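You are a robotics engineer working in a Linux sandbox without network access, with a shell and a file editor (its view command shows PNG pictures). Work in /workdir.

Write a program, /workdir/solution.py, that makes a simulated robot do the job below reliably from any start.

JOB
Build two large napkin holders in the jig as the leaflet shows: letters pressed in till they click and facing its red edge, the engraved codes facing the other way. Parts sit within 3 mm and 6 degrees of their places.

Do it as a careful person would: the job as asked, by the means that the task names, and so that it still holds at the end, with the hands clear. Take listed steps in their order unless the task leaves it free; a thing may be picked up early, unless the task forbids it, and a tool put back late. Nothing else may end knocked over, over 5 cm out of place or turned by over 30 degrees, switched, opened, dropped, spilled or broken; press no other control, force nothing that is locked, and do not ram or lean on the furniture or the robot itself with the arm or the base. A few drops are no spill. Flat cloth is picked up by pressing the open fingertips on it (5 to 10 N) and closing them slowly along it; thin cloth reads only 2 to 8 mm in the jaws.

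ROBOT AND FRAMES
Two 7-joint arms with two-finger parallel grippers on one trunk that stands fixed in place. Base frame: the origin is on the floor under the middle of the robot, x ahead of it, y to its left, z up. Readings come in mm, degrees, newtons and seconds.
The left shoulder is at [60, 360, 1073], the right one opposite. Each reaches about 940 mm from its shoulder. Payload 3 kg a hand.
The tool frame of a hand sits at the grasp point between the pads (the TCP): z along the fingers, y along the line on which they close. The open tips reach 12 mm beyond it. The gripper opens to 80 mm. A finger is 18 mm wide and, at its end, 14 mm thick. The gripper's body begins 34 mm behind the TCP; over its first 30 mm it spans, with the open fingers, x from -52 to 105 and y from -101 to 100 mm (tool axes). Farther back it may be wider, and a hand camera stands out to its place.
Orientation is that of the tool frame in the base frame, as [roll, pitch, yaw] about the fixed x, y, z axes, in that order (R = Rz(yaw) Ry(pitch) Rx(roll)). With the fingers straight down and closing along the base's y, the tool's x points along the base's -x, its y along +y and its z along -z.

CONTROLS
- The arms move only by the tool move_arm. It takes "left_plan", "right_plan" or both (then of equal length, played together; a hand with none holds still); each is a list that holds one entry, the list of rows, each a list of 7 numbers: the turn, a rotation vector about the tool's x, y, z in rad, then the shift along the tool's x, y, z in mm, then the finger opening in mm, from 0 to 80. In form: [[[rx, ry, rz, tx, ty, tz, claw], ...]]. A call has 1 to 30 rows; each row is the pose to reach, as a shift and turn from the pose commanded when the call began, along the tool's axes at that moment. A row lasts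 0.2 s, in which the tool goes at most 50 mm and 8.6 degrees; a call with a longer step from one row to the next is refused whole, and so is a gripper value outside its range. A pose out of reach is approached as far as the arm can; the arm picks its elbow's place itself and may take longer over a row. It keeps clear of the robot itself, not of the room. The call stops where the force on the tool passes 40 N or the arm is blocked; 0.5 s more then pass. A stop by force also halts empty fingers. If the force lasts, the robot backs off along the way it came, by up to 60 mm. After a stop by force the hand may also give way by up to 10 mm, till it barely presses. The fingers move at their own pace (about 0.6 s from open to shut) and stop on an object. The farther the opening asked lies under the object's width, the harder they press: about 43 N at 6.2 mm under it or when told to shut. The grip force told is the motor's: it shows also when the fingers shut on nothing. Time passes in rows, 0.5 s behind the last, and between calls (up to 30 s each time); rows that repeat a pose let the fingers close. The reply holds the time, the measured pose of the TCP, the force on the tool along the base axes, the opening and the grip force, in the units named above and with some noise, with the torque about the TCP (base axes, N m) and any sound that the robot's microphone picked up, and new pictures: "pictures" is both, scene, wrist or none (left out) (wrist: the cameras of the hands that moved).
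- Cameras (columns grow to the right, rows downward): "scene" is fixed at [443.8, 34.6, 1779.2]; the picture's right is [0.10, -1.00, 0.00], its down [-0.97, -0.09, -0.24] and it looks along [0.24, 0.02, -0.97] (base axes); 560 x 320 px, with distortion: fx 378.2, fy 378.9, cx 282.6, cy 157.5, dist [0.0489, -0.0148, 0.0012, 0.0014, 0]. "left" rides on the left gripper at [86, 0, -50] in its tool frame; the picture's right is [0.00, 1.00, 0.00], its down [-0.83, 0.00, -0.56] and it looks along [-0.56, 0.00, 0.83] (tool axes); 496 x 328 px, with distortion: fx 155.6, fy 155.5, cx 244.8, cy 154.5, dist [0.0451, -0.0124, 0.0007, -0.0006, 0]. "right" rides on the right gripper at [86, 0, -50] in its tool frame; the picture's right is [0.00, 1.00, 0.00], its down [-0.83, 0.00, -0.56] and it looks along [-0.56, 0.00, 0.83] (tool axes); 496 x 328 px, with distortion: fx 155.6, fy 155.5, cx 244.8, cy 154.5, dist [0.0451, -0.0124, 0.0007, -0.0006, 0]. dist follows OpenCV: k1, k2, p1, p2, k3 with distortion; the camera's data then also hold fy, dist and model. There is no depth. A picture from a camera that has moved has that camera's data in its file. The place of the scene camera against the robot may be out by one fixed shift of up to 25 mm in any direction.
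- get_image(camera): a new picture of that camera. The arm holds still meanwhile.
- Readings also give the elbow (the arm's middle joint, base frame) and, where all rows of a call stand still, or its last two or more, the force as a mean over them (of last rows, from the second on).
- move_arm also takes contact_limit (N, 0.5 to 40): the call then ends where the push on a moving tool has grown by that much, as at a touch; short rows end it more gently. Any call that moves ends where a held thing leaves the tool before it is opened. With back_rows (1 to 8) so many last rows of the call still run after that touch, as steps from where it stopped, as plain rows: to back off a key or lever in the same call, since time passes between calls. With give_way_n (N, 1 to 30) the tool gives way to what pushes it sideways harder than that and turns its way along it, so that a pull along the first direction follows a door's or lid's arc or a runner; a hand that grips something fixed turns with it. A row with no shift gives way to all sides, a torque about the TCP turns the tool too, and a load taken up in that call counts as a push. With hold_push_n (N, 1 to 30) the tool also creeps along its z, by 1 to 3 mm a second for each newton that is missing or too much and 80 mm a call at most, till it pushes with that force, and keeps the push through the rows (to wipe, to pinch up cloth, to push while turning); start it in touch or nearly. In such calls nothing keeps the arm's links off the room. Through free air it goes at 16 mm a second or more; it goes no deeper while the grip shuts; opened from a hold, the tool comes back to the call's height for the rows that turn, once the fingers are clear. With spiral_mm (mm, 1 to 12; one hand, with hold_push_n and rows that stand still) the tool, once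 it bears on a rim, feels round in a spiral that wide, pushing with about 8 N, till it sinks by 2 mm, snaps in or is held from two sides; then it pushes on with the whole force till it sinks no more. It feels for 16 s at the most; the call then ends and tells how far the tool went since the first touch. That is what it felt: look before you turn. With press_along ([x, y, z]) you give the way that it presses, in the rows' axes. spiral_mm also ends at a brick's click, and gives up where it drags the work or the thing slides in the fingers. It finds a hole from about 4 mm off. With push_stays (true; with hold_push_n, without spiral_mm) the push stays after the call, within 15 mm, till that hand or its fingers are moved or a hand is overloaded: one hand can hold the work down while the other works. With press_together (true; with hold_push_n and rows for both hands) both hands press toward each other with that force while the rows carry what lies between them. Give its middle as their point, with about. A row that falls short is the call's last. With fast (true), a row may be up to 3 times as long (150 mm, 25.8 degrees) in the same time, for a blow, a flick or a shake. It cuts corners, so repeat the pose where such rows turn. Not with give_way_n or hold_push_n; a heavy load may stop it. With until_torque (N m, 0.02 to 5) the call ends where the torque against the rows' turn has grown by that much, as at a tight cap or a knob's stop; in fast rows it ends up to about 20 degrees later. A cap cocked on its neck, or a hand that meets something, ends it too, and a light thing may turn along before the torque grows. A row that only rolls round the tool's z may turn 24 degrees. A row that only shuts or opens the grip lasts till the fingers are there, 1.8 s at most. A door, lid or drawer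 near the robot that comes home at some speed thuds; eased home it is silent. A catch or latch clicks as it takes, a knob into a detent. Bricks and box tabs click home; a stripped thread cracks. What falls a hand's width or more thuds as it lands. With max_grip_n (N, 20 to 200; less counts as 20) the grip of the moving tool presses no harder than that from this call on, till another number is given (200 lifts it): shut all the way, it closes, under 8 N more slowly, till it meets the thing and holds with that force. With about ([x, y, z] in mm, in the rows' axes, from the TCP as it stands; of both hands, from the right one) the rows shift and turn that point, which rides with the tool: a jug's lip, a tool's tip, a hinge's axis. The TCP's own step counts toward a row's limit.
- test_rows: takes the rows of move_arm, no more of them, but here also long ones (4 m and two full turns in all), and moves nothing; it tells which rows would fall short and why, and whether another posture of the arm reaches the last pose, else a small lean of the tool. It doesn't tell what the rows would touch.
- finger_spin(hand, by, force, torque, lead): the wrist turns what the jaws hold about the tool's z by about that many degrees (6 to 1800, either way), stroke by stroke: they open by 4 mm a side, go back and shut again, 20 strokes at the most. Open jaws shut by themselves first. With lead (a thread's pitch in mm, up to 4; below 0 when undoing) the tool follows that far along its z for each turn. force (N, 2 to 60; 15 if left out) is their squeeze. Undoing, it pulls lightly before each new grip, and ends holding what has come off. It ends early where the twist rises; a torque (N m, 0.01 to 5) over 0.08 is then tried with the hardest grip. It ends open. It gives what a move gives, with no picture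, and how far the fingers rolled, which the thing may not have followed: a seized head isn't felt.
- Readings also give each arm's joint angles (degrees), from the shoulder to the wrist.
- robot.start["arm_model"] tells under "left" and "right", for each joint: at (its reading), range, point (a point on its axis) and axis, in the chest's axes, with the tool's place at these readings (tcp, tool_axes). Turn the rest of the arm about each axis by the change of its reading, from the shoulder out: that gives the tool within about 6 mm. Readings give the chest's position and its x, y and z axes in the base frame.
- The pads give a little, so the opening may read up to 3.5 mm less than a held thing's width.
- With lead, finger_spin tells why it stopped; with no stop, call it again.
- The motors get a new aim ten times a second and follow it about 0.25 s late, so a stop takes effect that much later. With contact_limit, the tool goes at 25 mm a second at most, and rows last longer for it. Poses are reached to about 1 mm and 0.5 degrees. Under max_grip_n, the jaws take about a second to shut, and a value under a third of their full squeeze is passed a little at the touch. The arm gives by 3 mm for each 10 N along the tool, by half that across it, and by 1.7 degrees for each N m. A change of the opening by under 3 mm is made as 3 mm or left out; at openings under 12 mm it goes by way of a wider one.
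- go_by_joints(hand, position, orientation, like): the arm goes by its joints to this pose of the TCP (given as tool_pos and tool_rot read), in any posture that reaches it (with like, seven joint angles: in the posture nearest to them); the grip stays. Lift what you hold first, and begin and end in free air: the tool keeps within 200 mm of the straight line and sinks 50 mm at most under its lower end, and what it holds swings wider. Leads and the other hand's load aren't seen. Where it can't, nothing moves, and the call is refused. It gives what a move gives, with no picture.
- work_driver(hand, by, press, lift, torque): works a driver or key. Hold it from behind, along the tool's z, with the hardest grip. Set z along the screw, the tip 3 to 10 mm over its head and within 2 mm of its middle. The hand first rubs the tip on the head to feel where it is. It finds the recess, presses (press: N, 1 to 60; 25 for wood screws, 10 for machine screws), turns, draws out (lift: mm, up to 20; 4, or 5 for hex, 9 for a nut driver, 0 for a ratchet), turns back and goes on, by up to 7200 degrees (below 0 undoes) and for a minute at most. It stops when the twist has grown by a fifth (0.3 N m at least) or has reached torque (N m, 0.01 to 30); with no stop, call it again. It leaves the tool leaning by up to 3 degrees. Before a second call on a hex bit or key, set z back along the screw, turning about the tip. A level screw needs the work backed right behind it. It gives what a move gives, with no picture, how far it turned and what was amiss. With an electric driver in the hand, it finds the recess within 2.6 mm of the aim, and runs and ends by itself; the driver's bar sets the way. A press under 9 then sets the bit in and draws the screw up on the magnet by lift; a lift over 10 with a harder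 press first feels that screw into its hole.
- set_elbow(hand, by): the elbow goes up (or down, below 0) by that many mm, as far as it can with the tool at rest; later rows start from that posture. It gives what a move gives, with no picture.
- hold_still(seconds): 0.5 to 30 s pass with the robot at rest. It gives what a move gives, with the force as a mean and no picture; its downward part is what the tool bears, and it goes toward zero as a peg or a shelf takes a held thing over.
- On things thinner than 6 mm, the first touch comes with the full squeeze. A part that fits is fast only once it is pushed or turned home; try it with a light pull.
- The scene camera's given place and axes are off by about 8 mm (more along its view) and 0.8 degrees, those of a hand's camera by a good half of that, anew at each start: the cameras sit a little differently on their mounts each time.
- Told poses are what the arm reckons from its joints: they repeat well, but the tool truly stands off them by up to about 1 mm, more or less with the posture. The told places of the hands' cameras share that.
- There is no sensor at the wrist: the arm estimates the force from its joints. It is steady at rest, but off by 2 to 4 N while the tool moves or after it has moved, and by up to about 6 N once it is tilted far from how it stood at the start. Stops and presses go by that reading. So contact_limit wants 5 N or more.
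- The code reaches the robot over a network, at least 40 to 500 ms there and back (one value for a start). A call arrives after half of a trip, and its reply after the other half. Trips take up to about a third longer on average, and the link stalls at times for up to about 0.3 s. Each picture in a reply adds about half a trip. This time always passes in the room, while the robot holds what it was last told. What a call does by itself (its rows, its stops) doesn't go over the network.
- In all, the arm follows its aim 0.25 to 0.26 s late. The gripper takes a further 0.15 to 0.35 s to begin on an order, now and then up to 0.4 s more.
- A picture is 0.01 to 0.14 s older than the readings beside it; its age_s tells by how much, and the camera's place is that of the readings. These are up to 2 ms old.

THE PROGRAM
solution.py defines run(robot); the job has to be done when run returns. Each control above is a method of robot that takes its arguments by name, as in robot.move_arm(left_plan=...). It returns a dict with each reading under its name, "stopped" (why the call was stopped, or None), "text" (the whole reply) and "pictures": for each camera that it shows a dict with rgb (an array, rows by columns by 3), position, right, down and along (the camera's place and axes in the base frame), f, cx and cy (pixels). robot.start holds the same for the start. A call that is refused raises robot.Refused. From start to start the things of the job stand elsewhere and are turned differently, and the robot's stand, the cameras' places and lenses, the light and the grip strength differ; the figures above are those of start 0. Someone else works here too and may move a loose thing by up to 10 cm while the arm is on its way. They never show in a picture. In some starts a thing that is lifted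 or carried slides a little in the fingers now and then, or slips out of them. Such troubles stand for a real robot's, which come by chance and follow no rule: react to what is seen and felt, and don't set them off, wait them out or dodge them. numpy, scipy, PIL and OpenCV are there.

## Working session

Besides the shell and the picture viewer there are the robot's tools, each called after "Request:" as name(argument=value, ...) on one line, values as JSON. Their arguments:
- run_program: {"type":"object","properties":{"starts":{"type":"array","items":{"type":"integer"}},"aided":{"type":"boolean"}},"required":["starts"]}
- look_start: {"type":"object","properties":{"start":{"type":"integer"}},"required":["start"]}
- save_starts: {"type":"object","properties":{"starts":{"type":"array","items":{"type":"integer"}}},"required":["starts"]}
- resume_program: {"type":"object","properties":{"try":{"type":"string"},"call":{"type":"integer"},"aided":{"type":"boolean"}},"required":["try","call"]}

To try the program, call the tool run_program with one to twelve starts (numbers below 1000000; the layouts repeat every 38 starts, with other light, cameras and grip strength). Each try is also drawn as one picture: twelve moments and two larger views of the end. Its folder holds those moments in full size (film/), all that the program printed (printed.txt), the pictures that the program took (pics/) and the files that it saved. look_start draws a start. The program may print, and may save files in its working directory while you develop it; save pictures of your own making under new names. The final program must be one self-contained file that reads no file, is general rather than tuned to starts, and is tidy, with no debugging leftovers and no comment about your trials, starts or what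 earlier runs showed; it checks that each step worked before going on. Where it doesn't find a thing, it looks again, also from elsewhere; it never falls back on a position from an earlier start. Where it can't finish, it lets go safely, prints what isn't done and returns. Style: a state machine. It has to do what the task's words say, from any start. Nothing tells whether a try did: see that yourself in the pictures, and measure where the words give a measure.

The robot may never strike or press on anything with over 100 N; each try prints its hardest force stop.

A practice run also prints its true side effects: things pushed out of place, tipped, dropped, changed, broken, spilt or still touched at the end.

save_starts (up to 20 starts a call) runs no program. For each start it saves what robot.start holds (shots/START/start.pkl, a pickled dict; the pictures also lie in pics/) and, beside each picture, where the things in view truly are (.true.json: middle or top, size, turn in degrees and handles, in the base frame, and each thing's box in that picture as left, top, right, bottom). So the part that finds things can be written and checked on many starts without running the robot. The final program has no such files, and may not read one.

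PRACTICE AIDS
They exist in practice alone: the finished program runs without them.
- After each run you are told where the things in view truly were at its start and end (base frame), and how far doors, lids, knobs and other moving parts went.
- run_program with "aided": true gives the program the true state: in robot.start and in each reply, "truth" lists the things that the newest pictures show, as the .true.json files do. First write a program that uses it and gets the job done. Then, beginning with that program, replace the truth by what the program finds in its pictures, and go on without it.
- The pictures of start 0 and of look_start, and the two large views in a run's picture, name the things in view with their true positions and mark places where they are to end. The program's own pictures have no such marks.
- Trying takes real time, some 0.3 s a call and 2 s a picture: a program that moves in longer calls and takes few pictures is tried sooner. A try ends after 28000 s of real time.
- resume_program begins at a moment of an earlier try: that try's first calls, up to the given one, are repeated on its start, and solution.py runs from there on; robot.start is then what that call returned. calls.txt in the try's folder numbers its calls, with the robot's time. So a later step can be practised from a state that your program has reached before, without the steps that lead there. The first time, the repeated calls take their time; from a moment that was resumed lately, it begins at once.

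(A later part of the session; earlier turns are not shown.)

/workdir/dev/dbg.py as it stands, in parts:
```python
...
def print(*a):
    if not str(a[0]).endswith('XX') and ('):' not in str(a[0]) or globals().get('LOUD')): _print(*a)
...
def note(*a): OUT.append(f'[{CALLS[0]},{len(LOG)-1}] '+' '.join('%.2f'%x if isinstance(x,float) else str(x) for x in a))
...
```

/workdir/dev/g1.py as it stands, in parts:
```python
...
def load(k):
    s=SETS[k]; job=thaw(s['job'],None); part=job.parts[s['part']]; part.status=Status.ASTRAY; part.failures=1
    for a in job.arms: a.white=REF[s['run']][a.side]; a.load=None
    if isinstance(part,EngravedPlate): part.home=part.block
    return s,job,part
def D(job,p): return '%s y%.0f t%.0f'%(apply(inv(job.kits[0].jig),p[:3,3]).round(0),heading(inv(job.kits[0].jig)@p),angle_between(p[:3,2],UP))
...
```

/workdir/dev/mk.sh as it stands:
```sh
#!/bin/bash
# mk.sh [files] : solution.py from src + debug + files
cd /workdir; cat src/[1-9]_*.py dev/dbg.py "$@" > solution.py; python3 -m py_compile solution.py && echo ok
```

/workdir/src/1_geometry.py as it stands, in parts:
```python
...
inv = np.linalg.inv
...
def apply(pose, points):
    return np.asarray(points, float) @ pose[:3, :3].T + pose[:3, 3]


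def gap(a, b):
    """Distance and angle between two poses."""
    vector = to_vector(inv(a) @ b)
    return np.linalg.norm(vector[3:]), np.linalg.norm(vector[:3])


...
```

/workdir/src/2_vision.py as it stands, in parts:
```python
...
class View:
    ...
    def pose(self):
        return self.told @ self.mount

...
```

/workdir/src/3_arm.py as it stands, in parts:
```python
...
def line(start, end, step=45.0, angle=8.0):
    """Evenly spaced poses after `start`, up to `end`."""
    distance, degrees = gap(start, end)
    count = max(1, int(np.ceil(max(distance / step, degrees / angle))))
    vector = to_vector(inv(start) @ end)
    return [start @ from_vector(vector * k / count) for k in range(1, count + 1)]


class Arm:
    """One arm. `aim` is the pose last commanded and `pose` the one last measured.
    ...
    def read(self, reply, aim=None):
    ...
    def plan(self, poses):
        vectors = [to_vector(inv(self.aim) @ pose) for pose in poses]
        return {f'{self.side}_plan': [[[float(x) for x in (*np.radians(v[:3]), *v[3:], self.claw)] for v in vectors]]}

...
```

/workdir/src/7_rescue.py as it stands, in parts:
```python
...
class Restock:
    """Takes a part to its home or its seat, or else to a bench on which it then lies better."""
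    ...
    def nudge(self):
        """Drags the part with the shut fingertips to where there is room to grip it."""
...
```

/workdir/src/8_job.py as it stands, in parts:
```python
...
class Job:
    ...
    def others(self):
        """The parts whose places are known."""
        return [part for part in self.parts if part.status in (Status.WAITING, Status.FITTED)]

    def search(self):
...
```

```bash
cd /workdir; cat > dev/g12.py <<'EOF'
exec(open('/workdir/dev/g1.py').read().split('def one')[0])
def stop(*a,**k): raise Stop
Arm.grip=stop
def one(k):
    s,job,part=load(k); part.pose=POSES[k]; r=Restock(part,job.kits,job.others()); t=time.time(); OUT.clear()
    try: r.nudge()
    except Stop: pass
    except Failed as e: OUT.append(str(e))
    return f'{k} {part.name} {D(job,part.pose)} {time.time()-t:.0f}s {OUT}'
for r in Pool(2).map(one,[int(a) for a in sys.argv[1:]]): print(r)
EOF
python3 dev/g12.py 0 1 35 37 4 29 38
```

```text
0 left first 8 [-117.   -8.   49.] y115 t152 2s ['there is no room to grip it']
1 left 5 [-109. -101.   -2.] y-110 t179 8s ['there is no room to grip it']
35 right drilled plate [-317.    2.   52.] y4 t0 2s ['[0,-1] nudge left [-0. -0.  0.] [ 0. 20.  0.]']
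37 left first 8 [-129.  -44.   11.] y64 t86 4s ['[0,-1] nudge left [ -0. -32.   0.] [-20.   0.   0.]']
4 right 5 [ 81. -67.  -8.] y20 t180 2s ['[0,-1] nudge right [  0. -24. 180.] [ -0. -20.   0.]']
29 left N [-157.  -69.    5.] y80 t4 2s ['there is no room to grip it']
38 right last 8 [105. -78.  -4.] y98 t155 3s ['[0,-1] nudge right [  0. -16. 180.] [-14. -14.   0.]']
```

```bash
cd /workdir; ls -t dev | head -40; grep -l "random\|RANDOM" dev/*.py | head; cat dev/ed.py; cat dev/n.sh; grep -h "left the tool\|slipped" runs/07[0-7]*/notes.txt | head -30 | cut -c1-150
```

```text
g12.py
g11.py
g1.py
g10.py
g9.py
g8.py
rows7.pkl
g7.py
g6.py
rows.pkl
dbg.py
g5.py
g4.py
g3.py
g2.py
loud.py
lib.py
c6.py
y1.py
c5.py
poses.pkl
b8.py
idn.py
ref.pkl
c4.py
c3.py
c2.py
b9.py
b7.py
b6.py
sets.pkl
b5.py
b4.py
s.py
b3.py
collect.py
b2.py
b1.py
rs.py
a7.py
dev/b8.py
dev/e10.py
dev/e5.py
dev/idn.py
def sub(f,a,b):
    f='/workdir/src/'+[x for x in __import__('os').listdir('/workdir/src') if x.startswith(str(f))][0] if isinstance(f,int) else f
    s=open(f).read(); assert s.count(a)==1,(f,a[:60],s.count(a)); open(f,'w').write(s.replace(a,b))
def between(f,a,z,b):
    """replace from a up to (not including) z"""
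    f='/workdir/src/'+[x for x in __import__('os').listdir('/workdir/src') if x.startswith(str(f))][0]
    s=open(f).read(); assert s.count(a)==1,(f,a[:60],s.count(a)); i=s.index(a); j=s.index(z,i+len(a)) if z else len(s); open(f,'w').write(s[:i]+b+s[j:])
#!/bin/bash
# n.sh RUN [exclude regex] [include regex]
for d in /workdir/runs/$1*; do echo "## $(basename $d)"; grep -vE "^\S+ (${2:-XXX})" $d/notes.txt | grep -E "${3:-.}" | sed -E 's/^\[[0-9]+,([-0-9]+)\]/\1/; s/\[ +/[/g; s/ +\]/]/g; s/\.0([],])/\1/g; s/,//g; s/'"'"'//g' | tr -s ' ' | cut -c1-${W:-200}; done
[365,62]   ! move_arm stopped in row 3 (left hand): the held thing left the tool; the commanded pose is now the measured one
[365,62] FAILED INSTALL left first 8 it slipped out of the left hand
[431,70]   ! go_by_joints stopped (left hand): the held thing left the tool; the commanded pose is now the measured one
[431,70] FAILED INSTALL left 5 it slipped out of the left hand
[918,116]   ! go_by_joints stopped (right hand): the held thing left the tool; the commanded pose is now the measured one
[918,116] FAILED INSTALL right K it slipped out of the right hand
[1531,143]   ! go_by_joints heard: thud | stopped (left hand): the held thing left the tool; the commanded pose is now the measured one
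[1531,143] FAILED TAKE right engraved plate it slipped out of the left hand
[340,58]   ! go_by_joints stopped (left hand): the held thing left the tool; the commanded pose is now the measured one
[340,58] FAILED INSTALL left first 8 it slipped out of the left hand
[403,66]   ! go_by_joints stopped (left hand): the held thing left the tool; the commanded pose is now the measured one
[403,66] FAILED INSTALL left 5 it slipped out of the left hand
[460,74]   ! go_by_joints stopped (left hand): the held thing left the tool; the commanded pose is now the measured one
[460,74] FAILED INSTALL left last 8 it slipped out of the left hand
[542,84]   ! move_arm stopped in row 2 (left hand): the held thing left the tool; the commanded pose is now the measured one
[1168,153]   ! move_arm stopped in row 4 (left hand): the held thing left the tool; the commanded pose is now the measured one
[1168,153] FAILED TAKE left engraved plate it slipped out of the left hand
[361,61]   ! go_by_joints stopped (left hand): the held thing left the tool; the commanded pose is now the measured one
[361,61] FAILED RECOVER left first 8 it slipped out of the left hand
[672,101]   ! go_by_joints stopped (left hand): the held thing left the tool; the commanded pose is now the measured one
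[672,101] FAILED RECOVER left N it slipped out of the left hand
[400,64]   ! move_arm stopped in row 4 (left hand): the held thing left the tool; the commanded pose is now the measured one
[400,64] FAILED INSTALL left 5 it slipped out of the left hand
[454,72]   ! move_arm stopped in row 4 (left hand): the held thing left the tool; the commanded pose is now the measured one
[454,72] FAILED TAKE left last 8 it slipped out of the left hand
[173,34]   ! move_arm stopped in row 2 (left hand): the held thing left the tool; the commanded pose is now the measured one
[173,34] FAILED TAKE left foot it slipped out of the left hand
[251,47]   ! move_arm heard: thud, thud | stopped in row 6 (left hand): the held thing left the tool; the commanded pose is now the measured one
[251,47] FAILED INSTALL right drilled plate it slipped out of the left hand
[1203,12] FAILED INSTALL right engraved plate it slipped out of the right hand
```

```bash
cd /workdir; cat > dev/inj.py <<'EOF'
LOUD=True
INJ=dict(n=0,rng=None)
_seize=Arm.seize; _read=Arm.read
def seize(self,part,*a,**k):
    _seize(self,part,*a,**k)
    if INJ['rng'] is None: INJ['rng']=np.random.default_rng(int(abs(self.pose[:3,3]).sum()*1000)+globals().get('SEED',0))
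    r=INJ['rng']; p,n=PROB[0 if isinstance(part,Character) else 1 if isinstance(part,Foot) else 2]
    self.drop=int(r.integers(1,n+1)) if INJ['n']<MOSTINJ and not part.failures and not part.moves and r.random()<p else 0
def read(self,reply,aim=None):
    before=getattr(self,'pose',None)
    _read(self,reply,aim)
    if self.load and getattr(self,'drop',0) and gap(before,self.pose)[0]+gap(before,self.pose)[1]>8:
        self.drop-=1
        if not self.drop:
            INJ['n']+=1; note('INJECT',self.load.name,apply(inv(self.load.kit.jig),(self.pose@self.held)[:3,3]).round())
            claw=self.claw; self.claw=min(self.opening+9,80); self.robot.move_arm(**self.plan([self.aim]*6)); self.claw=claw
            _read(self,self.robot.move_arm(**self.plan([self.aim]*6)),self.aim)
Arm.seize=seize; Arm.read=read
PROB=((0.15,7),(0.12,6),(0.08,12)); MOSTINJ=2
EOF
cat > dev/sum1.py <<'EOF'
import sys,glob,re
ALL=len(sys.argv)>2
for d in sorted(glob.glob(f'/workdir/runs/{sys.argv[1]}*')):
    print('##',d[-12:],end=' '); line=''; odd=False; last=''
    def flush():
        if odd or (ALL and '|' in line): print('\n  '+line[:400],end='')
    for l in open(d+'/notes.txt'):
        m=re.match(r'\[(\d+),(-?\d+)\] (.*)',l)
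        if not m: continue
        t=m[3]
        if t.startswith('=='):
            n=t.split()[1]; last=t.split()[-1]
            if n.startswith('SEARCH') and line.startswith('S:'+n.split(':')[1].rstrip('+')+':'): line+=' /'
            elif not n.startswith(('TAKE','INSTALL','RESTOCK','RECOVER')): flush(); line=n.replace('FIND:','').replace('SEARCH','S').rstrip('+')+':'; odd=False
        elif t.startswith('before'): a=t.split(); odd|='|' in line; line+=' |%s(%.1f,%.1f)'%(m[2],float(a[1]),float(a[2]))
        elif t.startswith('hang'): a=t.split(); line+=' %.0fN %.1f'%(float(a[3]),float(a[7]))
        elif t.startswith('push'): line+=' P'+t.split(' w ')[0].split()[-1]+('c' if 'click' in t else '-'); odd|='click' not in t
        elif t.startswith('insert'): line+=' i'; odd|=line.endswith('i i i i')
        elif t.startswith('down'): line+=' d'; odd|=line.endswith('d d d')
        elif t.startswith('MOVE FAILED'): pass
        elif t.startswith('INJECT'): line+=' INJ'
        elif t.startswith('FAILED'): line+=' <%s %s>'%(m[2],t.split()[1][:4]+' '+re.sub(r'^.*?(it |its |the (left|right) (arm|hand|wrist)|there )',r'\1',t).replace('it slipped out of the','slip')[:48]); odd=True
        elif t.strip().startswith('!'): line+=' !'+(re.search(r'at \d+ N',t)[0][3:] if 'its limit' in t else 'reach:'+re.search(r'\(row \d+: (.{0,25})',t)[1] if 'out of reach' in t else 'lost' if 'left the tool' in t else t.strip()[2:40].replace('move_arm heard: ','')); odd=True
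        elif t.startswith(('refused','off')): line+=' '+t[:3]; odd=True
        elif t.startswith('examine'): line+=' X'+t.split()[-2][1:]
        elif t.startswith('lead'): line+=' l'
        elif t.startswith('unreached'): line+=' u'
        elif t.startswith('nudge'): line+=' NUDGE'; odd=True
        elif t.startswith('move'):
            a=t.split(); p=[float(x) for x in re.findall(r'\[([^\]]*)\]',t)[2].split()]; odd|=float(a[4])>6
            line+=' M%s%s%.0f'%(m[2],a[1][0],float(a[4]))+('E' if a[-1]=='True' else '(%.0f,%.0f,%.0f)'%tuple(p[:3]))
        elif t.startswith('laid'): line+=' L%.1f'%float(t.split()[1])
    flush(); print('\n  end',last,'s',open(d+'/printed.txt').read().strip().split('\n')[-1][:150])
EOF
dev/mk.sh dev/inj.py; python3 dev/sum1.py 077
```

```text
ok
## s/077_start1 
  left_K: !lost <82 INST slip left hand>
  S:left_K: l X.97 M89l17(-141,-130,12) L0.4 / X.97
  right_N: |128(0.0,0.3) 2N 7.8 5N 8.1 5N 8.2 |132(0.0,1.4) 2N 8.1 6N 8.3 4N 8.6 8N 8.4 |137(0.0,-0.8) 8N 9.4 4N 7.5 6N 7.6 P21c
  end 2177 s Both napkin holders are built.
## /077_start10 
  left_5: |78(0.0,0.3) 6N 8.8 2N 6.8 P34- P33- P35- <80 INST it did not click>
  S:left_5: l X.96 <87 REST there is no room to grip it> / X.94 M90l83(-104,-152,2) L-0.3 / X.94 M94l73(-105,-152,3) L0.2 / X.95 <98 REST there is no room to grip it> / X.94 <101 REST there is no room to grip it> / X.94 <104 REST there is no room to grip it> / X.90 M107l68(-105,-152,-2) L1.5 / X.96 M111l66(-222,-221,-3) L0.2 / X.89 M115l53(-222,-211,3) L-0.0 / X.57 !reach:joint 6 at its end (1 is  o
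  end 2808 s Not done: the right drilled plate is not seen in its slots
```

Request:
run_program(starts=[1,3,4,5,8,10,11,12,13,19,6,7], aided=true)

```text
start 1: the program ran to its end; ended at 980 s after 576 calls; force stops 0; side effects: none; picture: runs/078_start1/film.png
truly, at the start (base frame, mm): large slotted foot middle [555.0, 320.0, 758.0], turned -90.0 degrees; large engraved plate middle [645.0, 320.0, 804.0], turned -90.0 degrees; large drilled plate middle [778.0, 320.0, 797.0], turned -90.0 degrees; large slotted foot middle [555.0, -310.0, 758.0], turned -90.0 degrees; large engraved plate middle [645.0, -310.0, 804.0], turned -90.0 degrees; large drilled plate middle [778.0, -310.0, 797.0], turned -90.0 degrees; large letter k middle [626.0, 146.0, 755.0], turned -90.0 degrees; large letter n middle [626.0, 74.0, 755.0], turned -90.0 degrees; large digit eight middle [558.0, 110.0, 755.0], turned -90.0 degrees; large digit five middle [558.0, 162.0, 755.0], turned -90.0 degrees; large digit eight middle [558.0, 58.0, 755.0], turned -90.0 degrees; large letter k middle [626.0, -136.0, 755.0], turned -90.0 degrees; large letter n middle [626.0, -64.0, 755.0], turned -90.0 degrees; large digit eight middle [558.0, -48.0, 755.0], turned -90.0 degrees; large digit five middle [558.0, -152.0, 755.0], turned -90.0 degrees; large digit eight middle [558.0, -100.0, 755.0], turned -90.0 degrees
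truly, at the end (base frame, mm): large slotted foot middle [755.0, 99.0, 753.0], turned -90.0 degrees; large engraved plate middle [645.0, 320.0, 804.0], turned -90.0 degrees; large drilled plate middle [733.0, -90.0, 805.0], turned -90.0 degrees; large slotted foot middle [755.0, -90.0, 753.0], turned -90.0 degrees; large engraved plate middle [645.0, -310.0, 804.0], turned -90.0 degrees; large drilled plate middle [733.0, 100.0, 805.0], turned -90.0 degrees; large letter k middle [626.0, 146.0, 755.0], turned -90.0 degrees; large letter n middle [614.0, 67.0, 755.0], turned -90.0 degrees; large digit eight middle [537.0, 227.0, 750.0], turned -90.0 degrees; large digit five middle [558.0, 162.0, 755.0], turned -90.0 degrees; large digit eight middle [558.0, 58.0, 755.0], turned -90.0 degrees; large letter k middle [626.0, -136.0, 755.0], turned -90.0 degrees; large letter n middle [615.0, -73.0, 755.0], turned -90.0 degrees; large digit eight middle [558.0, -48.0, 755.0], turned -90.0 degrees; large digit five middle [558.0, -152.0, 755.0], turned -90.0 degrees; large digit eight middle [558.0, -100.0, 755.0], turned -90.0 degrees
install (right foot): it slipped out of the right hand
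install (left first 8): it slipped out of the left hand
search (left first 8): the right arm did not get to its pose (out of reach)
recover (left first 8): the right arm did not get to its pose (out of reach)
recover (left first 8): the right arm did not get to its pose (out of reach)
recover (left first 8): the right arm did not get to its pose (out of reach)
recover (left first 8): the right arm did not get to its pose (out of reach)
recover (left first 8): the right arm did not get to its pose (out of reach)
recover (left first 8): the right arm did not get to its pose (out of reach)
recover (left first 8): the right arm did not get to its pose (out of reach)
recover (left first 8): the right arm did not get to its pose (out of reach)
recover (left first 8): the right arm did not get to its pose (out of reach)
finish (left first 8): the right arm did not get to its pose (out of reach)
Not done: the left first 8 is not fitted; the left 5 is not fitted; the left last 8 is not fitted; the left K is not fitted; the left N is not fitted; the right first 8 is not fitted; the right 5 is not fitted; the right last 8 is not fitted; the right K is not fitted; the right N is not fitted; the left engraved plate is not fitted; the right engraved plate is not fitted

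start 3: the program ran to its end; ended at 2635 s after 1383 calls; force stops 0; side effects: none; picture: runs/078_start3/film.png
truly, at the start (base frame, mm): large slotted foot middle [605.0, 370.0, 758.0], turned -90.0 degrees; large engraved plate middle [695.0, 370.0, 804.0], turned -90.0 degrees; large drilled plate middle [828.0, 370.0, 797.0], turned -90.0 degrees; large slotted foot middle [605.0, -260.0, 758.0], turned -90.0 degrees; large engraved plate middle [695.0, -260.0, 804.0], turned -90.0 degrees; large drilled plate middle [827.0, -260.0, 797.0], turned -90.0 degrees; large letter k middle [676.0, 196.0, 755.0], turned -90.0 degrees; large letter n middle [676.0, 124.0, 755.0], turned -90.0 degrees; large digit eight middle [608.0, 160.0, 755.0], turned -90.0 degrees; large digit five middle [608.0, 212.0, 755.0], turned -90.0 degrees; large digit eight middle [608.0, 108.0, 755.0], turned -90.0 degrees; large letter k middle [676.0, -86.0, 755.0], turned -90.0 degrees; large letter n middle [676.0, -14.0, 755.0], turned -90.0 degrees; large digit eight middle [608.0, 2.0, 755.0], turned -90.0 degrees; large digit five middle [608.0, -102.0, 755.0], turned -90.0 degrees; large digit eight middle [608.0, -50.0, 755.0], turned -90.0 degrees
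truly, at the end (base frame, mm): large slotted foot middle [805.0, 150.0, 753.0], turned -90.0 degrees; large engraved plate middle [827.0, 150.0, 806.0], turned 90.0 degrees; large drilled plate middle [783.0, -40.0, 805.0], turned -89.0 degrees; large slotted foot middle [805.0, -40.0, 753.0], turned -90.0 degrees; large engraved plate middle [827.0, -39.0, 806.0], turned 91.0 degrees; large drilled plate middle [783.0, 150.0, 805.0], turned -91.0 degrees; large letter k middle [780.0, 171.0, 830.0], turned -91.0 degrees; large letter n middle [779.0, 131.0, 830.0], turned -91.0 degrees; large letter k middle [779.0, -20.0, 830.0], turned -89.0 degrees; large letter n middle [779.0, -59.0, 830.0], turned -89.0 degrees; large digit eight middle [780.0, -62.0, 785.0], turned -89.0 degrees; large digit five middle [779.0, -39.0, 785.0], turned -89.0 degrees
install (left K): it slipped out of the left hand
restock (left K): it slipped out of the left hand
restock (left K): it slipped out of the right hand
Both napkin holders are built.

start 4: the program ran to its end; ended at 2141 s after 1066 calls; force stops 0; side effects: none; picture: runs/078_start4/film.png
truly, at the start (base frame, mm): large slotted foot middle [655.0, 320.0, 758.0], turned -90.0 degrees; large engraved plate middle [745.0, 320.0, 804.0], turned -90.0 degrees; large drilled plate middle [878.0, 320.0, 797.0], turned -90.0 degrees; large slotted foot middle [655.0, -310.0, 758.0], turned -90.0 degrees; large engraved plate middle [745.0, -310.0, 804.0], turned -90.0 degrees; large drilled plate middle [877.0, -310.0, 797.0], turned -90.0 degrees; large letter k middle [726.0, 146.0, 755.0], turned -90.0 degrees; large letter n middle [726.0, 74.0, 755.0], turned -90.0 degrees;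 large digit eight middle [658.0, 110.0, 755.0], turned -90.0 degrees; large digit five middle [658.0, 162.0, 755.0], turned -90.0 degrees; large digit eight middle [658.0, 58.0, 755.0], turned -90.0 degrees; large letter k middle [726.0, -136.0, 755.0], turned -90.0 degrees; large letter n middle [726.0, -64.0, 755.0], turned -90.0 degrees; large digit eight middle [658.0, -48.0, 755.0], turned -90.0 degrees; large digit five middle [658.0, -152.0, 755.0], turned -90.0 degrees; large digit eight middle [658.0, -100.0, 755.0], turned -90.0 degrees
truly, at the end (base frame, mm): large slotted foot middle [855.0, 100.0, 753.0], turned -90.0 degrees; large engraved plate middle [877.0, 100.0, 806.0], turned 89.0 degrees; large drilled plate middle [832.0, -90.0, 805.0], turned -90.0 degrees; large slotted foot middle [854.0, -90.0, 753.0], turned -90.0 degrees; large engraved plate middle [877.0, -89.0, 806.0], turned 90.0 degrees; large drilled plate middle [833.0, 101.0, 805.0], turned -91.0 degrees; large letter k middle [830.0, 121.0, 830.0], turned -91.0 degrees; large letter n middle [829.0, 82.0, 830.0], turned -91.0 degrees; large digit eight middle [830.0, 124.0, 785.0], turned -91.0 degrees; large digit five middle [829.0, 101.0, 785.0], turned -91.0 degrees; large digit eight middle [829.0, 79.0, 785.0], turned -91.0 degrees; large letter k middle [829.0, -69.0, 830.0], turned -90.0 degrees; large letter n middle [829.0, -109.0, 830.0], turned -90.0 degrees; large digit eight middle [829.0, -112.0, 785.0], turned -90.0 degrees; large digit five middle [829.0, -89.0, 785.0], turned -90.0 degrees; large digit eight middle [829.0, -67.0, 785.0], turned -90.0 degrees
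Both napkin holders are built.

start 5: the program ran to its end; ended at 3398 s after 1886 calls; force stops 3, the hardest at 52 N; side effects: none; picture: runs/078_start5/film.png
truly, at the start (base frame, mm): large slotted foot middle [505.0, 420.0, 758.0], turned -90.0 degrees; large engraved plate middle [595.0, 420.0, 804.0], turned -90.0 degrees; large drilled plate middle [728.0, 420.0, 797.0], turned -90.0 degrees; large slotted foot middle [505.0, -210.0, 758.0], turned -90.0 degrees; large engraved plate middle [595.0, -210.0, 804.0], turned -90.0 degrees; large drilled plate middle [727.0, -210.0, 797.0], turned -90.0 degrees; large letter k middle [576.0, 246.0, 755.0], turned -90.0 degrees; large letter n middle [576.0, 174.0, 755.0], turned -90.0 degrees; large digit eight middle [508.0, 210.0, 755.0], turned -90.0 degrees; large digit five middle [508.0, 262.0, 755.0], turned -90.0 degrees; large digit eight middle [508.0, 158.0, 755.0], turned -90.0 degrees; large letter k middle [576.0, -36.0, 755.0], turned -90.0 degrees; large letter n middle [576.0, 36.0, 755.0], turned -90.0 degrees; large digit eight middle [508.0, 52.0, 755.0], turned -90.0 degrees; large digit five middle [508.0, -52.0, 755.0], turned -90.0 degrees; large digit eight middle [508.0, 0.0, 755.0], turned -90.0 degrees
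truly, at the end (base frame, mm): large slotted foot middle [705.0, 200.0, 753.0], turned -90.0 degrees; large engraved plate middle [727.0, 200.0, 806.0], turned 90.0 degrees; large drilled plate middle [683.0, 9.0, 805.0], turned -89.0 degrees; large slotted foot middle [705.0, 10.0, 753.0], turned -90.0 degrees; large engraved plate middle [727.0, 10.0, 806.0], turned 91.0 degrees; large drilled plate middle [683.0, 200.0, 805.0], turned -90.0 degrees; large letter k middle [680.0, 221.0, 830.0], turned -90.0 degrees; large letter n middle [679.0, 181.0, 830.0], turned -90.0 degrees; large digit eight middle [680.0, 223.0, 785.0], turned -90.0 degrees; large digit five middle [679.0, 201.0, 785.0], turned -90.0 degrees; large digit eight middle [487.0, 327.0, 750.0], turned -90.0 degrees; large letter k middle [679.0, 30.0, 830.0], turned -89.0 degrees; large letter n middle [680.0, -10.0, 830.0], turned -89.0 degrees; large digit eight middle [680.0, -12.0, 785.0], turned -89.0 degrees; large digit five middle [679.0, 10.0, 785.0], turned -89.0 degrees; large digit eight middle [679.0, 33.0, 785.0], turned -89.0 degrees
install (left drilled plate): it slipped out of the right hand
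take (left last 8): it slipped out of the left hand
solution.py:535: RuntimeWarning: invalid value encountered in arccos
  dip = np.arctan2(-reach[2], np.hypot(*reach[:2])) + np.arccos((393 ** 2 + stretch ** 2 - 327 ** 2) / (2 * 393 * stretch))
install (left last 8): it did not click
install (left last 8): it did not click
search (left last 8): the right arm did not get to its pose (stopped in row 4 (left hand): the force on the tool passed its limit at 52 N (the readings are from after the stop) (hand on the other arm); the commanded pose is now the measured one)
recover (left last 8): the right arm did not get to its pose (out of reach)
recover (left last 8): the right arm did not get to its pose (stopped in row 2 (right hand): the force on the tool passed its limit at 45 N (the readings are from after the stop) (hand on the other arm); the commanded pose is now the measured one)
recover (left last 8): the right arm did not get to its pose (out of reach)
recover (left last 8): the right arm did not get to its pose (stopped in row 2 (right hand): the force on the tool passed its limit at 49 N (the readings are from after the stop) (hand on the other arm); the commanded pose is now the measured one)
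recover (left last 8): the right arm did not get to its pose (out of reach)
install (right last 8): it slipped out of the right hand
take (right last 8): the right hand did not get hold of it
install (right last 8): its pins did not find their holes
install (left engraved plate): it slipped out of the left hand
Not done: the left last 8 is not fitted

start 8: the program ran to its end; ended at 3349 s after 1577 calls; force stops 0; side effects: none; picture: runs/078_start8/film.png
truly, at the start (base frame, mm): large slotted foot middle [605.0, 320.0, 758.0], turned -90.0 degrees; large engraved plate middle [695.0, 320.0, 804.0], turned -90.0 degrees; large drilled plate middle [828.0, 320.0, 797.0], turned -90.0 degrees; large slotted foot middle [605.0, -310.0, 758.0], turned -90.0 degrees; large engraved plate middle [695.0, -310.0, 804.0], turned -90.0 degrees; large drilled plate middle [827.0, -310.0, 797.0], turned -90.0 degrees; large letter k middle [676.0, 146.0, 755.0], turned -90.0 degrees; large letter n middle [676.0, 74.0, 755.0], turned -90.0 degrees; large digit eight middle [608.0, 110.0, 755.0], turned -90.0 degrees; large digit five middle [608.0, 162.0, 755.0], turned -90.0 degrees; large digit eight middle [608.0, 58.0, 755.0], turned -90.0 degrees; large letter k middle [676.0, -136.0, 755.0], turned -90.0 degrees; large letter n middle [676.0, -64.0, 755.0], turned -90.0 degrees; large digit eight middle [608.0, -48.0, 755.0], turned -90.0 degrees; large digit five middle [608.0, -152.0, 755.0], turned -90.0 degrees; large digit eight middle [608.0, -100.0, 755.0], turned -90.0 degrees
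truly, at the end (base frame, mm): large slotted foot middle [805.0, 100.0, 753.0], turned -90.0 degrees; large engraved plate middle [827.0, 100.0, 806.0], turned 89.0 degrees; large drilled plate middle [783.0, -91.0, 805.0], turned -90.0 degrees; large slotted foot middle [805.0, -91.0, 753.0], turned -90.0 degrees; large engraved plate middle [828.0, -91.0, 806.0], turned 90.0 degrees; large drilled plate middle [783.0, 101.0, 805.0], turned -91.0 degrees; large letter k middle [780.0, 121.0, 830.0], turned -91.0 degrees; large letter n middle [779.0, 82.0, 830.0], turned -91.0 degrees; large digit eight middle [780.0, 124.0, 785.0], turned -91.0 degrees; large digit five middle [779.0, 102.0, 785.0], turned -91.0 degrees; large digit eight middle [779.0, 79.0, 785.0], turned -91.0 degrees; large letter k middle [780.0, -70.0, 830.0], turned -90.0 degrees; large letter n middle [780.0, -110.0, 830.0], turned -90.0 degrees; large digit eight middle [739.0, -294.0, 745.0], turned -179.0 degrees; large digit five middle [780.0, -90.0, 785.0], turned -90.0 degrees; large digit eight middle [780.0, -68.0, 785.0], turned -90.0 degrees
install (left 5): it slipped out of the left hand
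install (left K): it slipped out of the left hand
install (right first 8): it has slid in the fingers
install (right last 8): it slipped out of the right hand
restock (right last 8): there is no room to grip it
restock (right last 8): there is no room to grip it
restock (right last 8): there is no room to grip it
restock (right last 8): there is no room to grip it
restock (right last 8): there is no room to grip it
restock (right last 8): there is no room to grip it
Not done: the right last 8 is not fitted; the right drilled plate is not seen in its slots

start 10: the program ran to its end; ended at 2201 s after 1221 calls; force stops 0; side effects: none; picture: runs/078_start10/film.png
truly, at the start (base frame, mm): large slotted foot middle [605.0, 270.0, 758.0], turned -90.0 degrees; large engraved plate middle [695.0, 270.0, 804.0], turned -90.0 degrees; large drilled plate middle [828.0, 270.0, 797.0], turned -90.0 degrees; large slotted foot middle [605.0, -360.0, 758.0], turned -90.0 degrees; large engraved plate middle [695.0, -360.0, 804.0], turned -90.0 degrees; large drilled plate middle [827.0, -360.0, 797.0], turned -90.0 degrees; large letter k middle [676.0, 96.0, 755.0], turned -90.0 degrees; large letter n middle [676.0, 24.0, 755.0], turned -90.0 degrees; large digit eight middle [608.0, 60.0, 755.0], turned -90.0 degrees; large digit five middle [608.0, 112.0, 755.0], turned -90.0 degrees; large digit eight middle [608.0, 8.0, 755.0], turned -90.0 degrees; large letter k middle [676.0, -186.0, 755.0], turned -90.0 degrees; large letter n middle [676.0, -114.0, 755.0], turned -90.0 degrees; large digit eight middle [608.0, -98.0, 755.0], turned -90.0 degrees; large digit five middle [608.0, -202.0, 755.0], turned -90.0 degrees; large digit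 eight middle [608.0, -150.0, 755.0], turned -90.0 degrees
truly, at the end (base frame, mm): large slotted foot middle [805.0, 50.0, 753.0], turned -90.0 degrees; large engraved plate middle [827.0, 50.0, 806.0], turned 90.0 degrees; large drilled plate middle [783.0, -141.0, 805.0], turned -90.0 degrees; large slotted foot middle [805.0, -141.0, 753.0], turned -90.0 degrees; large engraved plate middle [827.0, -140.0, 806.0], turned 90.0 degrees; large drilled plate middle [783.0, 51.0, 805.0], turned -91.0 degrees; large letter k middle [779.0, 71.0, 830.0], turned -91.0 degrees; large letter n middle [779.0, 32.0, 830.0], turned -91.0 degrees; large letter k middle [779.0, -120.0, 830.0], turned -90.0 degrees; large letter n middle [779.0, -160.0, 830.0], turned -90.0 degrees
install (left last 8): it slipped out of the left hand
Both napkin holders are built.

start 11: the program ran to its end; ended at 3010 s after 1482 calls; force stops 1, the hardest at 40 N; side effects: none; picture: runs/078_start11/film.png
truly, at the start (base frame, mm): large slotted foot middle [605.0, 220.0, 758.0], turned -90.0 degrees; large engraved plate middle [695.0, 220.0, 804.0], turned -90.0 degrees; large drilled plate middle [828.0, 220.0, 797.0], turned -90.0 degrees; large slotted foot middle [605.0, -410.0, 758.0], turned -90.0 degrees; large engraved plate middle [695.0, -410.0, 804.0], turned -90.0 degrees; large drilled plate middle [828.0, -410.0, 797.0], turned -90.0 degrees; large letter k middle [676.0, 46.0, 755.0], turned -90.0 degrees; large letter n middle [676.0, -26.0, 755.0], turned -90.0 degrees; large digit eight middle [608.0, 10.0, 755.0], turned -90.0 degrees; large digit five middle [608.0, 62.0, 755.0], turned -90.0 degrees; large digit eight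 middle [608.0, -42.0, 755.0], turned -90.0 degrees; large letter k middle [676.0, -236.0, 755.0], turned -90.0 degrees; large letter n middle [676.0, -164.0, 755.0], turned -90.0 degrees; large digit eight middle [608.0, -148.0, 755.0], turned -90.0 degrees; large digit five middle [608.0, -252.0, 755.0], turned -90.0 degrees; large digit eight middle [608.0, -200.0, 755.0], turned -90.0 degrees
truly, at the end (base frame, mm): large slotted foot middle [805.0, 0.0, 753.0], turned -90.0 degrees; large engraved plate middle [827.0, -1.0, 806.0], turned 90.0 degrees; large drilled plate middle [783.0, -191.0, 805.0], turned -89.0 degrees; large slotted foot middle [805.0, -190.0, 753.0], turned -90.0 degrees; large engraved plate middle [828.0, -190.0, 806.0], turned 90.0 degrees; large drilled plate middle [783.0, 0.0, 805.0], turned -90.0 degrees; large letter k middle [779.0, 21.0, 830.0], turned -90.0 degrees; large letter n middle [779.0, -19.0, 830.0], turned -90.0 degrees; large digit eight middle [780.0, 23.0, 785.0], turned -90.0 degrees; large digit five middle [779.0, 1.0, 785.0], turned -90.0 degrees; large digit eight middle [779.0, -22.0, 785.0], turned -90.0 degrees; large letter k middle [580.0, -313.0, 745.0], turned 140.0 degrees; large letter n middle [780.0, -210.0, 830.0], turned -89.0 degrees; large digit eight middle [780.0, -212.0, 785.0], turned -89.0 degrees; large digit five middle [780.0, -190.0, 785.0], turned -89.0 degrees; large digit eight middle [779.0, -167.0, 785.0], turned -89.0 degrees
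take (left first 8): it slipped out of the left hand
install (right K): it slipped out of the right hand
restock (right K): the right hand did not get hold of it
restock (right K): it slipped out of the right hand
restock (right K): the right hand did not get hold of it
restock (right K): the right hand did not get hold of it
restock (right K): the right hand did not get hold of it
restock (right K): the right arm did not get to its pose (stopped in row 2 (right hand): the force on the tool passed its limit at 40 N (the readings are from after the stop); the commanded pose is now the measured one)
take (right N): the right hand did not get hold of it
find (right N): it is not where it was expected
Not done: the right K is not fitted; the left drilled plate is not seen in its slots

start 12: the program ran to its end; ended at 5324 s after 3445 calls; force stops 2, the hardest at 40 N; side effects: none; picture: runs/078_start12/film.png
truly, at the start (base frame, mm): large slotted foot middle [605.0, 420.0, 758.0], turned -90.0 degrees; large engraved plate middle [695.0, 420.0, 804.0], turned -90.0 degrees; large drilled plate middle [828.0, 420.0, 797.0], turned -90.0 degrees; large slotted foot middle [605.0, -210.0, 758.0], turned -90.0 degrees; large engraved plate middle [695.0, -210.0, 804.0], turned -90.0 degrees; large drilled plate middle [828.0, -210.0, 797.0], turned -90.0 degrees; large letter k middle [676.0, 246.0, 755.0], turned -90.0 degrees; large letter n middle [676.0, 174.0, 755.0], turned -90.0 degrees; large digit eight middle [608.0, 210.0, 755.0], turned -90.0 degrees; large digit five middle [608.0, 262.0, 755.0], turned -90.0 degrees; large digit eight middle [608.0, 158.0, 755.0], turned -90.0 degrees; large letter k middle [676.0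, -36.0, 755.0], turned -90.0 degrees; large letter n middle [676.0, 36.0, 755.0], turned -90.0 degrees; large digit eight middle [608.0, 52.0, 755.0], turned -90.0 degrees; large digit five middle [608.0, -52.0, 755.0], turned -90.0 degrees; large digit eight middle [608.0, 0.0, 755.0], turned -90.0 degrees
truly, at the end (base frame, mm): large slotted foot middle [805.0, 200.0, 753.0], turned -90.0 degrees; large engraved plate middle [827.0, 200.0, 806.0], turned 89.0 degrees; large drilled plate middle [783.0, 10.0, 805.0], turned -89.0 degrees; large slotted foot middle [805.0, 10.0, 753.0], turned -90.0 degrees; large engraved plate middle [827.0, 11.0, 806.0], turned 91.0 degrees; large drilled plate middle [783.0, 201.0, 805.0], turned -91.0 degrees; large letter k middle [780.0, 221.0, 830.0], turned -91.0 degrees; large letter n middle [779.0, 181.0, 830.0], turned -91.0 degrees; large digit eight middle [780.0, 224.0, 785.0], turned -91.0 degrees; large digit five middle [779.0, 201.0, 785.0], turned -91.0 degrees; large digit eight middle [779.0, 179.0, 785.0], turned -91.0 degrees; large letter k middle [779.0, 31.0, 830.0], turned -89.0 degrees; large letter n middle [780.0, -9.0, 830.0], turned -89.0 degrees; large digit eight middle [780.0, -12.0, 785.0], turned -89.0 degrees; large digit five middle [587.0, -117.0, 750.0], turned -90.0 degrees; large digit eight middle [779.0, 33.0, 785.0], turned -89.0 degrees
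take (right foot): it slipped out of the right hand
restock (right foot): the right arm did not get to its pose (out of reach)
install (right first 8): it slipped out of the right hand
search (right first 8): it was not found
install (right 5): it slipped out of the right hand
restock (right 5): there is no room to grip it
restock (right 5): there is no room to grip it
search (right 5): it was not found
search (right 5): it was not found
search (right 5): it was not found
search (right 5): it was not found
Not done: the right 5 is not fitted

start 13: the program ran to its end; ended at 2210 s after 1267 calls; force stops 0; side effects: none; picture: runs/078_start13/film.png
truly, at the start (base frame, mm): large slotted foot middle [605.0, 220.0, 758.0], turned -90.0 degrees; large engraved plate middle [695.0, 220.0, 804.0], turned -90.0 degrees; large drilled plate middle [828.0, 220.0, 797.0], turned -90.0 degrees; large slotted foot middle [605.0, -410.0, 758.0], turned -90.0 degrees; large engraved plate middle [695.0, -410.0, 804.0], turned -90.0 degrees; large drilled plate middle [827.0, -410.0, 797.0], turned -90.0 degrees; large letter k middle [676.0, 46.0, 755.0], turned -90.0 degrees; large letter n middle [676.0, -26.0, 755.0], turned -90.0 degrees; large digit eight middle [608.0, 10.0, 755.0], turned -90.0 degrees; large digit five middle [608.0, 62.0, 755.0], turned -90.0 degrees; large digit eight middle [608.0, -42.0, 755.0], turned -90.0 degrees; large letter k middle [676.0, -236.0, 755.0], turned -90.0 degrees; large letter n middle [676.0, -164.0, 755.0], turned -90.0 degrees; large digit eight middle [608.0, -148.0, 755.0], turned -90.0 degrees; large digit five middle [608.0, -252.0, 755.0], turned -90.0 degrees; large digit eight middle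 [608.0, -200.0, 755.0], turned -90.0 degrees
truly, at the end (base frame, mm): large slotted foot middle [805.0, 0.0, 753.0], turned -90.0 degrees; large engraved plate middle [828.0, 0.0, 806.0], turned 90.0 degrees; large drilled plate middle [783.0, -191.0, 805.0], turned -89.0 degrees; large slotted foot middle [805.0, -191.0, 753.0], turned -90.0 degrees; large engraved plate middle [827.0, -190.0, 806.0], turned 90.0 degrees; large drilled plate middle [783.0, 1.0, 805.0], turned -91.0 degrees; large letter k middle [780.0, 21.0, 830.0], turned -91.0 degrees; large letter n middle [779.0, -18.0, 830.0], turned -91.0 degrees; large digit eight middle [780.0, 24.0, 785.0], turned -91.0 degrees; large digit five middle [779.0, 1.0, 785.0], turned -91.0 degrees; large digit eight middle [779.0, -21.0, 785.0], turned -91.0 degrees; large letter k middle [779.0, -170.0, 830.0], turned -89.0 degrees; large letter n middle [780.0, -210.0, 830.0], turned -89.0 degrees; large digit eight middle [780.0, -213.0, 785.0], turned -89.0 degrees; large digit five middle [779.0, -190.0, 785.0], turned -89.0 degrees; large digit eight middle [779.0, -168.0, 785.0], turned -89.0 degrees
install (left 5): it slipped out of the left hand
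Both napkin holders are built.

start 19: the program ran to its end; ended at 1892 s after 948 calls; force stops 0; side effects: none; picture: runs/078_start19/film.png
truly, at the start (base frame, mm): large slotted foot middle [505.0, 270.0, 758.0], turned -90.0 degrees; large engraved plate middle [595.0, 270.0, 804.0], turned -90.0 degrees; large drilled plate middle [728.0, 270.0, 797.0], turned -90.0 degrees; large slotted foot middle [505.0, -360.0, 758.0], turned -90.0 degrees; large engraved plate middle [595.0, -360.0, 804.0], turned -90.0 degrees; large drilled plate middle [727.0, -360.0, 797.0], turned -90.0 degrees; large letter k middle [576.0, 96.0, 755.0], turned -90.0 degrees; large letter n middle [576.0, 24.0, 755.0], turned -90.0 degrees; large digit eight middle [508.0, 60.0, 755.0], turned -90.0 degrees; large digit five middle [508.0, 112.0, 755.0], turned -90.0 degrees; large digit eight middle [508.0, 8.0, 755.0], turned -90.0 degrees; large letter k middle [576.0, -186.0, 755.0], turned -90.0 degrees; large letter n middle [576.0, -114.0, 755.0], turned -90.0 degrees; large digit eight middle [508.0, -98.0, 755.0], turned -90.0 degrees; large digit five middle [508.0, -202.0, 755.0], turned -90.0 degrees; large digit eight middle [508.0, -150.0, 755.0], turned -90.0 degrees
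truly, at the end (base frame, mm): large slotted foot middle [705.0, 50.0, 753.0], turned -90.0 degrees; large engraved plate middle [595.0, 270.0, 804.0], turned -90.0 degrees; large drilled plate middle [683.0, -140.0, 805.0], turned -89.0 degrees; large slotted foot middle [705.0, -140.0, 753.0], turned -90.0 degrees; large engraved plate middle [598.0, -360.0, 804.0], turned -90.0 degrees; large drilled plate middle [683.0, 51.0, 805.0], turned -91.0 degrees; large letter k middle [680.0, 71.0, 830.0], turned -91.0 degrees; large letter n middle [679.0, 32.0, 830.0], turned -91.0 degrees; large digit eight middle [680.0, 74.0, 785.0], turned -91.0 degrees; large digit five middle [679.0, 52.0, 785.0], turned -91.0 degrees; large digit eight middle [679.0, 29.0, 785.0], turned -91.0 degrees; large letter k middle [576.0, -186.0, 755.0], turned -90.0 degrees; large letter n middle [565.0, -125.0, 755.0], turned -86.0 degrees; large digit eight middle [508.0, -98.0, 755.0], turned -90.0 degrees; large digit five middle [508.0, -202.0, 755.0], turned -90.0 degrees; large digit eight middle [487.0, -269.0, 750.0], turned -89.0 degrees
install (right first 8): it slipped out of the right hand
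install (right first 8): it slipped out of the right hand
search (right first 8): the left arm did not get to its pose (out of reach)
recover (right first 8): the left arm did not get to its pose (out of reach)
recover (right first 8): the left arm did not get to its pose (out of reach)
recover (right first 8): the left arm did not get to its pose (out of reach)
recover (right first 8): the left arm did not get to its pose (out of reach)
recover (right first 8): the left arm did not get to its pose (out of reach)
recover (right first 8): the left arm did not get to its pose (out of reach)
recover (right first 8): the left arm did not get to its pose (out of reach)
recover (right first 8): the left arm did not get to its pose (out of reach)
finish (right first 8): the left arm did not get to its pose (out of reach)
Not done: the right first 8 is not fitted; the right 5 is not fitted; the right last 8 is not fitted; the right K is not fitted; the right N is not fitted; the left engraved plate is not fitted; the right engraved plate is not fitted

start 6: the program ran to its end; ended at 2068 s after 1183 calls; force stops 0; side effects: none; picture: runs/078_start6/film.png
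truly, at the start (base frame, mm): large slotted foot middle [655.0, 270.0, 758.0], turned -90.0 degrees; large engraved plate middle [745.0, 270.0, 804.0], turned -90.0 degrees; large drilled plate middle [878.0, 270.0, 797.0], turned -90.0 degrees; large slotted foot middle [655.0, -360.0, 758.0], turned -90.0 degrees; large engraved plate middle [745.0, -360.0, 804.0], turned -90.0 degrees; large drilled plate middle [877.0, -360.0, 797.0], turned -90.0 degrees; large letter k middle [726.0, 96.0, 755.0], turned -90.0 degrees; large letter n middle [726.0, 24.0, 755.0], turned -90.0 degrees; large digit eight middle [658.0, 60.0, 755.0], turned -90.0 degrees; large digit five middle [658.0, 112.0, 755.0], turned -90.0 degrees; large digit eight middle [658.0, 8.0, 755.0], turned -90.0 degrees; large letter k middle [726.0, -186.0, 755.0], turned -90.0 degrees; large letter n middle [726.0, -114.0, 755.0], turned -90.0 degrees; large digit eight middle [658.0, -98.0, 755.0], turned -90.0 degrees; large digit five middle [658.0, -202.0, 755.0], turned -90.0 degrees; large digit eight middle [658.0, -150.0, 755.0], turned -90.0 degrees
truly, at the end (base frame, mm): large slotted foot middle [855.0, 49.0, 753.0], turned -90.0 degrees; large engraved plate middle [877.0, 49.0, 806.0], turned 90.0 degrees; large drilled plate middle [833.0, -141.0, 805.0], turned -89.0 degrees; large slotted foot middle [855.0, -140.0, 753.0], turned -90.0 degrees; large engraved plate middle [877.0, -140.0, 806.0], turned 90.0 degrees; large drilled plate middle [833.0, 50.0, 805.0], turned -90.0 degrees; large letter k middle [829.0, 70.0, 830.0], turned -90.0 degrees; large letter n middle [829.0, 31.0, 830.0], turned -90.0 degrees; large digit eight middle [829.0, 73.0, 785.0],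 turned -90.0 degrees; large digit five middle [829.0, 51.0, 785.0], turned -90.0 degrees; large digit eight middle [829.0, 28.0, 785.0], turned -90.0 degrees; large letter k middle [829.0, -120.0, 830.0], turned -89.0 degrees; large letter n middle [829.0, -160.0, 830.0], turned -89.0 degrees; large digit eight middle [829.0, -162.0, 785.0], turned -89.0 degrees; large digit five middle [829.0, -140.0, 785.0], turned -89.0 degrees; large digit eight middle [829.0, -117.0, 785.0], turned -89.0 degrees
install (right last 8): it has slid in the fingers
Both napkin holders are built.

start 7: the program ran to its end; ended at 1404 s after 778 calls; force stops 13, the hardest at 50 N; side effects: none; picture: runs/078_start7/film.png
truly, at the start (base frame, mm): large slotted foot middle [555.0, 420.0, 758.0], turned -90.0 degrees; large engraved plate middle [645.0, 420.0, 804.0], turned -90.0 degrees; large drilled plate middle [778.0, 420.0, 797.0], turned -90.0 degrees; large slotted foot middle [555.0, -210.0, 758.0], turned -90.0 degrees; large engraved plate middle [645.0, -210.0, 804.0], turned -90.0 degrees; large drilled plate middle [777.0, -210.0, 797.0], turned -90.0 degrees; large letter k middle [626.0, 246.0, 755.0], turned -90.0 degrees; large letter n middle [626.0, 174.0, 755.0], turned -90.0 degrees; large digit eight middle [558.0, 210.0, 755.0], turned -90.0 degrees; large digit five middle [558.0, 262.0, 755.0], turned -90.0 degrees; large digit eight middle [558.0, 158.0, 755.0], turned -90.0 degrees; large letter k middle [626.0, -36.0, 755.0], turned -90.0 degrees; large letter n middle [626.0, 36.0, 755.0], turned -90.0 degrees; large digit eight middle [558.0, 52.0, 755.0], turned -90.0 degrees; large digit five middle [558.0,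 -52.0, 755.0], turned -90.0 degrees; large digit eight middle [558.0, 0.0, 755.0], turned -90.0 degrees
truly, at the end (base frame, mm): large slotted foot middle [756.0, 199.0, 753.0], turned -90.0 degrees; large engraved plate middle [645.0, 420.0, 804.0], turned -90.0 degrees; large drilled plate middle [733.0, 11.0, 805.0], turned -90.0 degrees; large slotted foot middle [755.0, 10.0, 753.0], turned -90.0 degrees; large engraved plate middle [645.0, -210.0, 804.0], turned -90.0 degrees; large drilled plate middle [733.0, 200.0, 805.0], turned -90.0 degrees; large letter k middle [626.0, 246.0, 755.0], turned -90.0 degrees; large letter n middle [614.0, 166.0, 755.0], turned -90.0 degrees; large digit eight middle [730.0, 223.0, 785.0], turned -90.0 degrees; large digit five middle [532.0, 329.0, 745.0], turned 135.0 degrees; large digit eight middle [558.0, 158.0, 755.0], turned -90.0 degrees; large letter k middle [626.0, -36.0, 755.0], turned -90.0 degrees; large letter n middle [614.0, 28.0, 755.0], turned -90.0 degrees; large digit eight middle [558.0, 52.0, 755.0], turned -90.0 degrees; large digit five middle [558.0, -52.0, 755.0], turned -90.0 degrees; large digit eight middle [558.0, 0.0, 755.0], turned -90.0 degrees
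ft hand): the force on the tool passed its limit at 50 N (the readings are from after the stop) (hand on the other arm); the commanded pose is now the measured one)
recover (left last 8): the right arm did not get to its pose (stopped in row 2 (right hand): the force on the tool passed its limit at 45 N (the readings are from after the stop) (hand on the other arm); the commanded pose is now the measured one)
recover (left last 8): the right arm did not get to its pose (stopped in row 2 (left hand): the force on the tool passed its limit at 45 N (the readings are from after the stop) (hand on the other arm); the commanded pose is now the measured one)
recover (left last 8): the right arm did not get to its pose (stopped in row 2 (right hand): the force on the tool passed its limit at 46 N (the readings are from after the stop) (hand on the other arm); the commanded pose is now the measured one)
recover (left last 8): the right arm did not get to its pose (stopped in row 2 (right hand): the force on the tool passed its limit at 44 N (the readings are from after the stop) (hand on the other arm); the commanded pose is now the measured one)
recover (left last 8): the right arm did not get to its pose (stopped in row 2 (left hand): the force on the tool passed its limit at 45 N (the readings are from after the stop) (hand on the other arm); the commanded pose is now the measured one)
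recover (left last 8): the right arm did not get to its pose (stopped in row 2 (right hand): the force on the tool passed its limit at 44 N (the readings are from after the stop) (hand on the other arm); the commanded pose is now the measured one)
recover (left last 8): the right arm did not get to its pose (stopped in row 1 (right hand): the arm was blocked (hand on the other arm); the commanded pose is now the measured one)
recover (left last 8): the right arm did not get to its pose (out of reach)
recover (left last 8): the right arm did not get to its pose (stopped in row 2 (right hand): the force on the tool passed its limit at 48 N (the readings are from after the stop) (hand on the other arm); the commanded pose is now the measured one)
Not done: the left 5 is not fitted; the left last 8 is not fitted; the left K is not fitted; the left N is not fitted; the right first 8 is not fitted; the right 5 is not fitted; the right last 8 is not fitted; the right K is not fitted; the right N is not fitted; the left engraved plate is not fitted; the right engraved plate is not fitted
```

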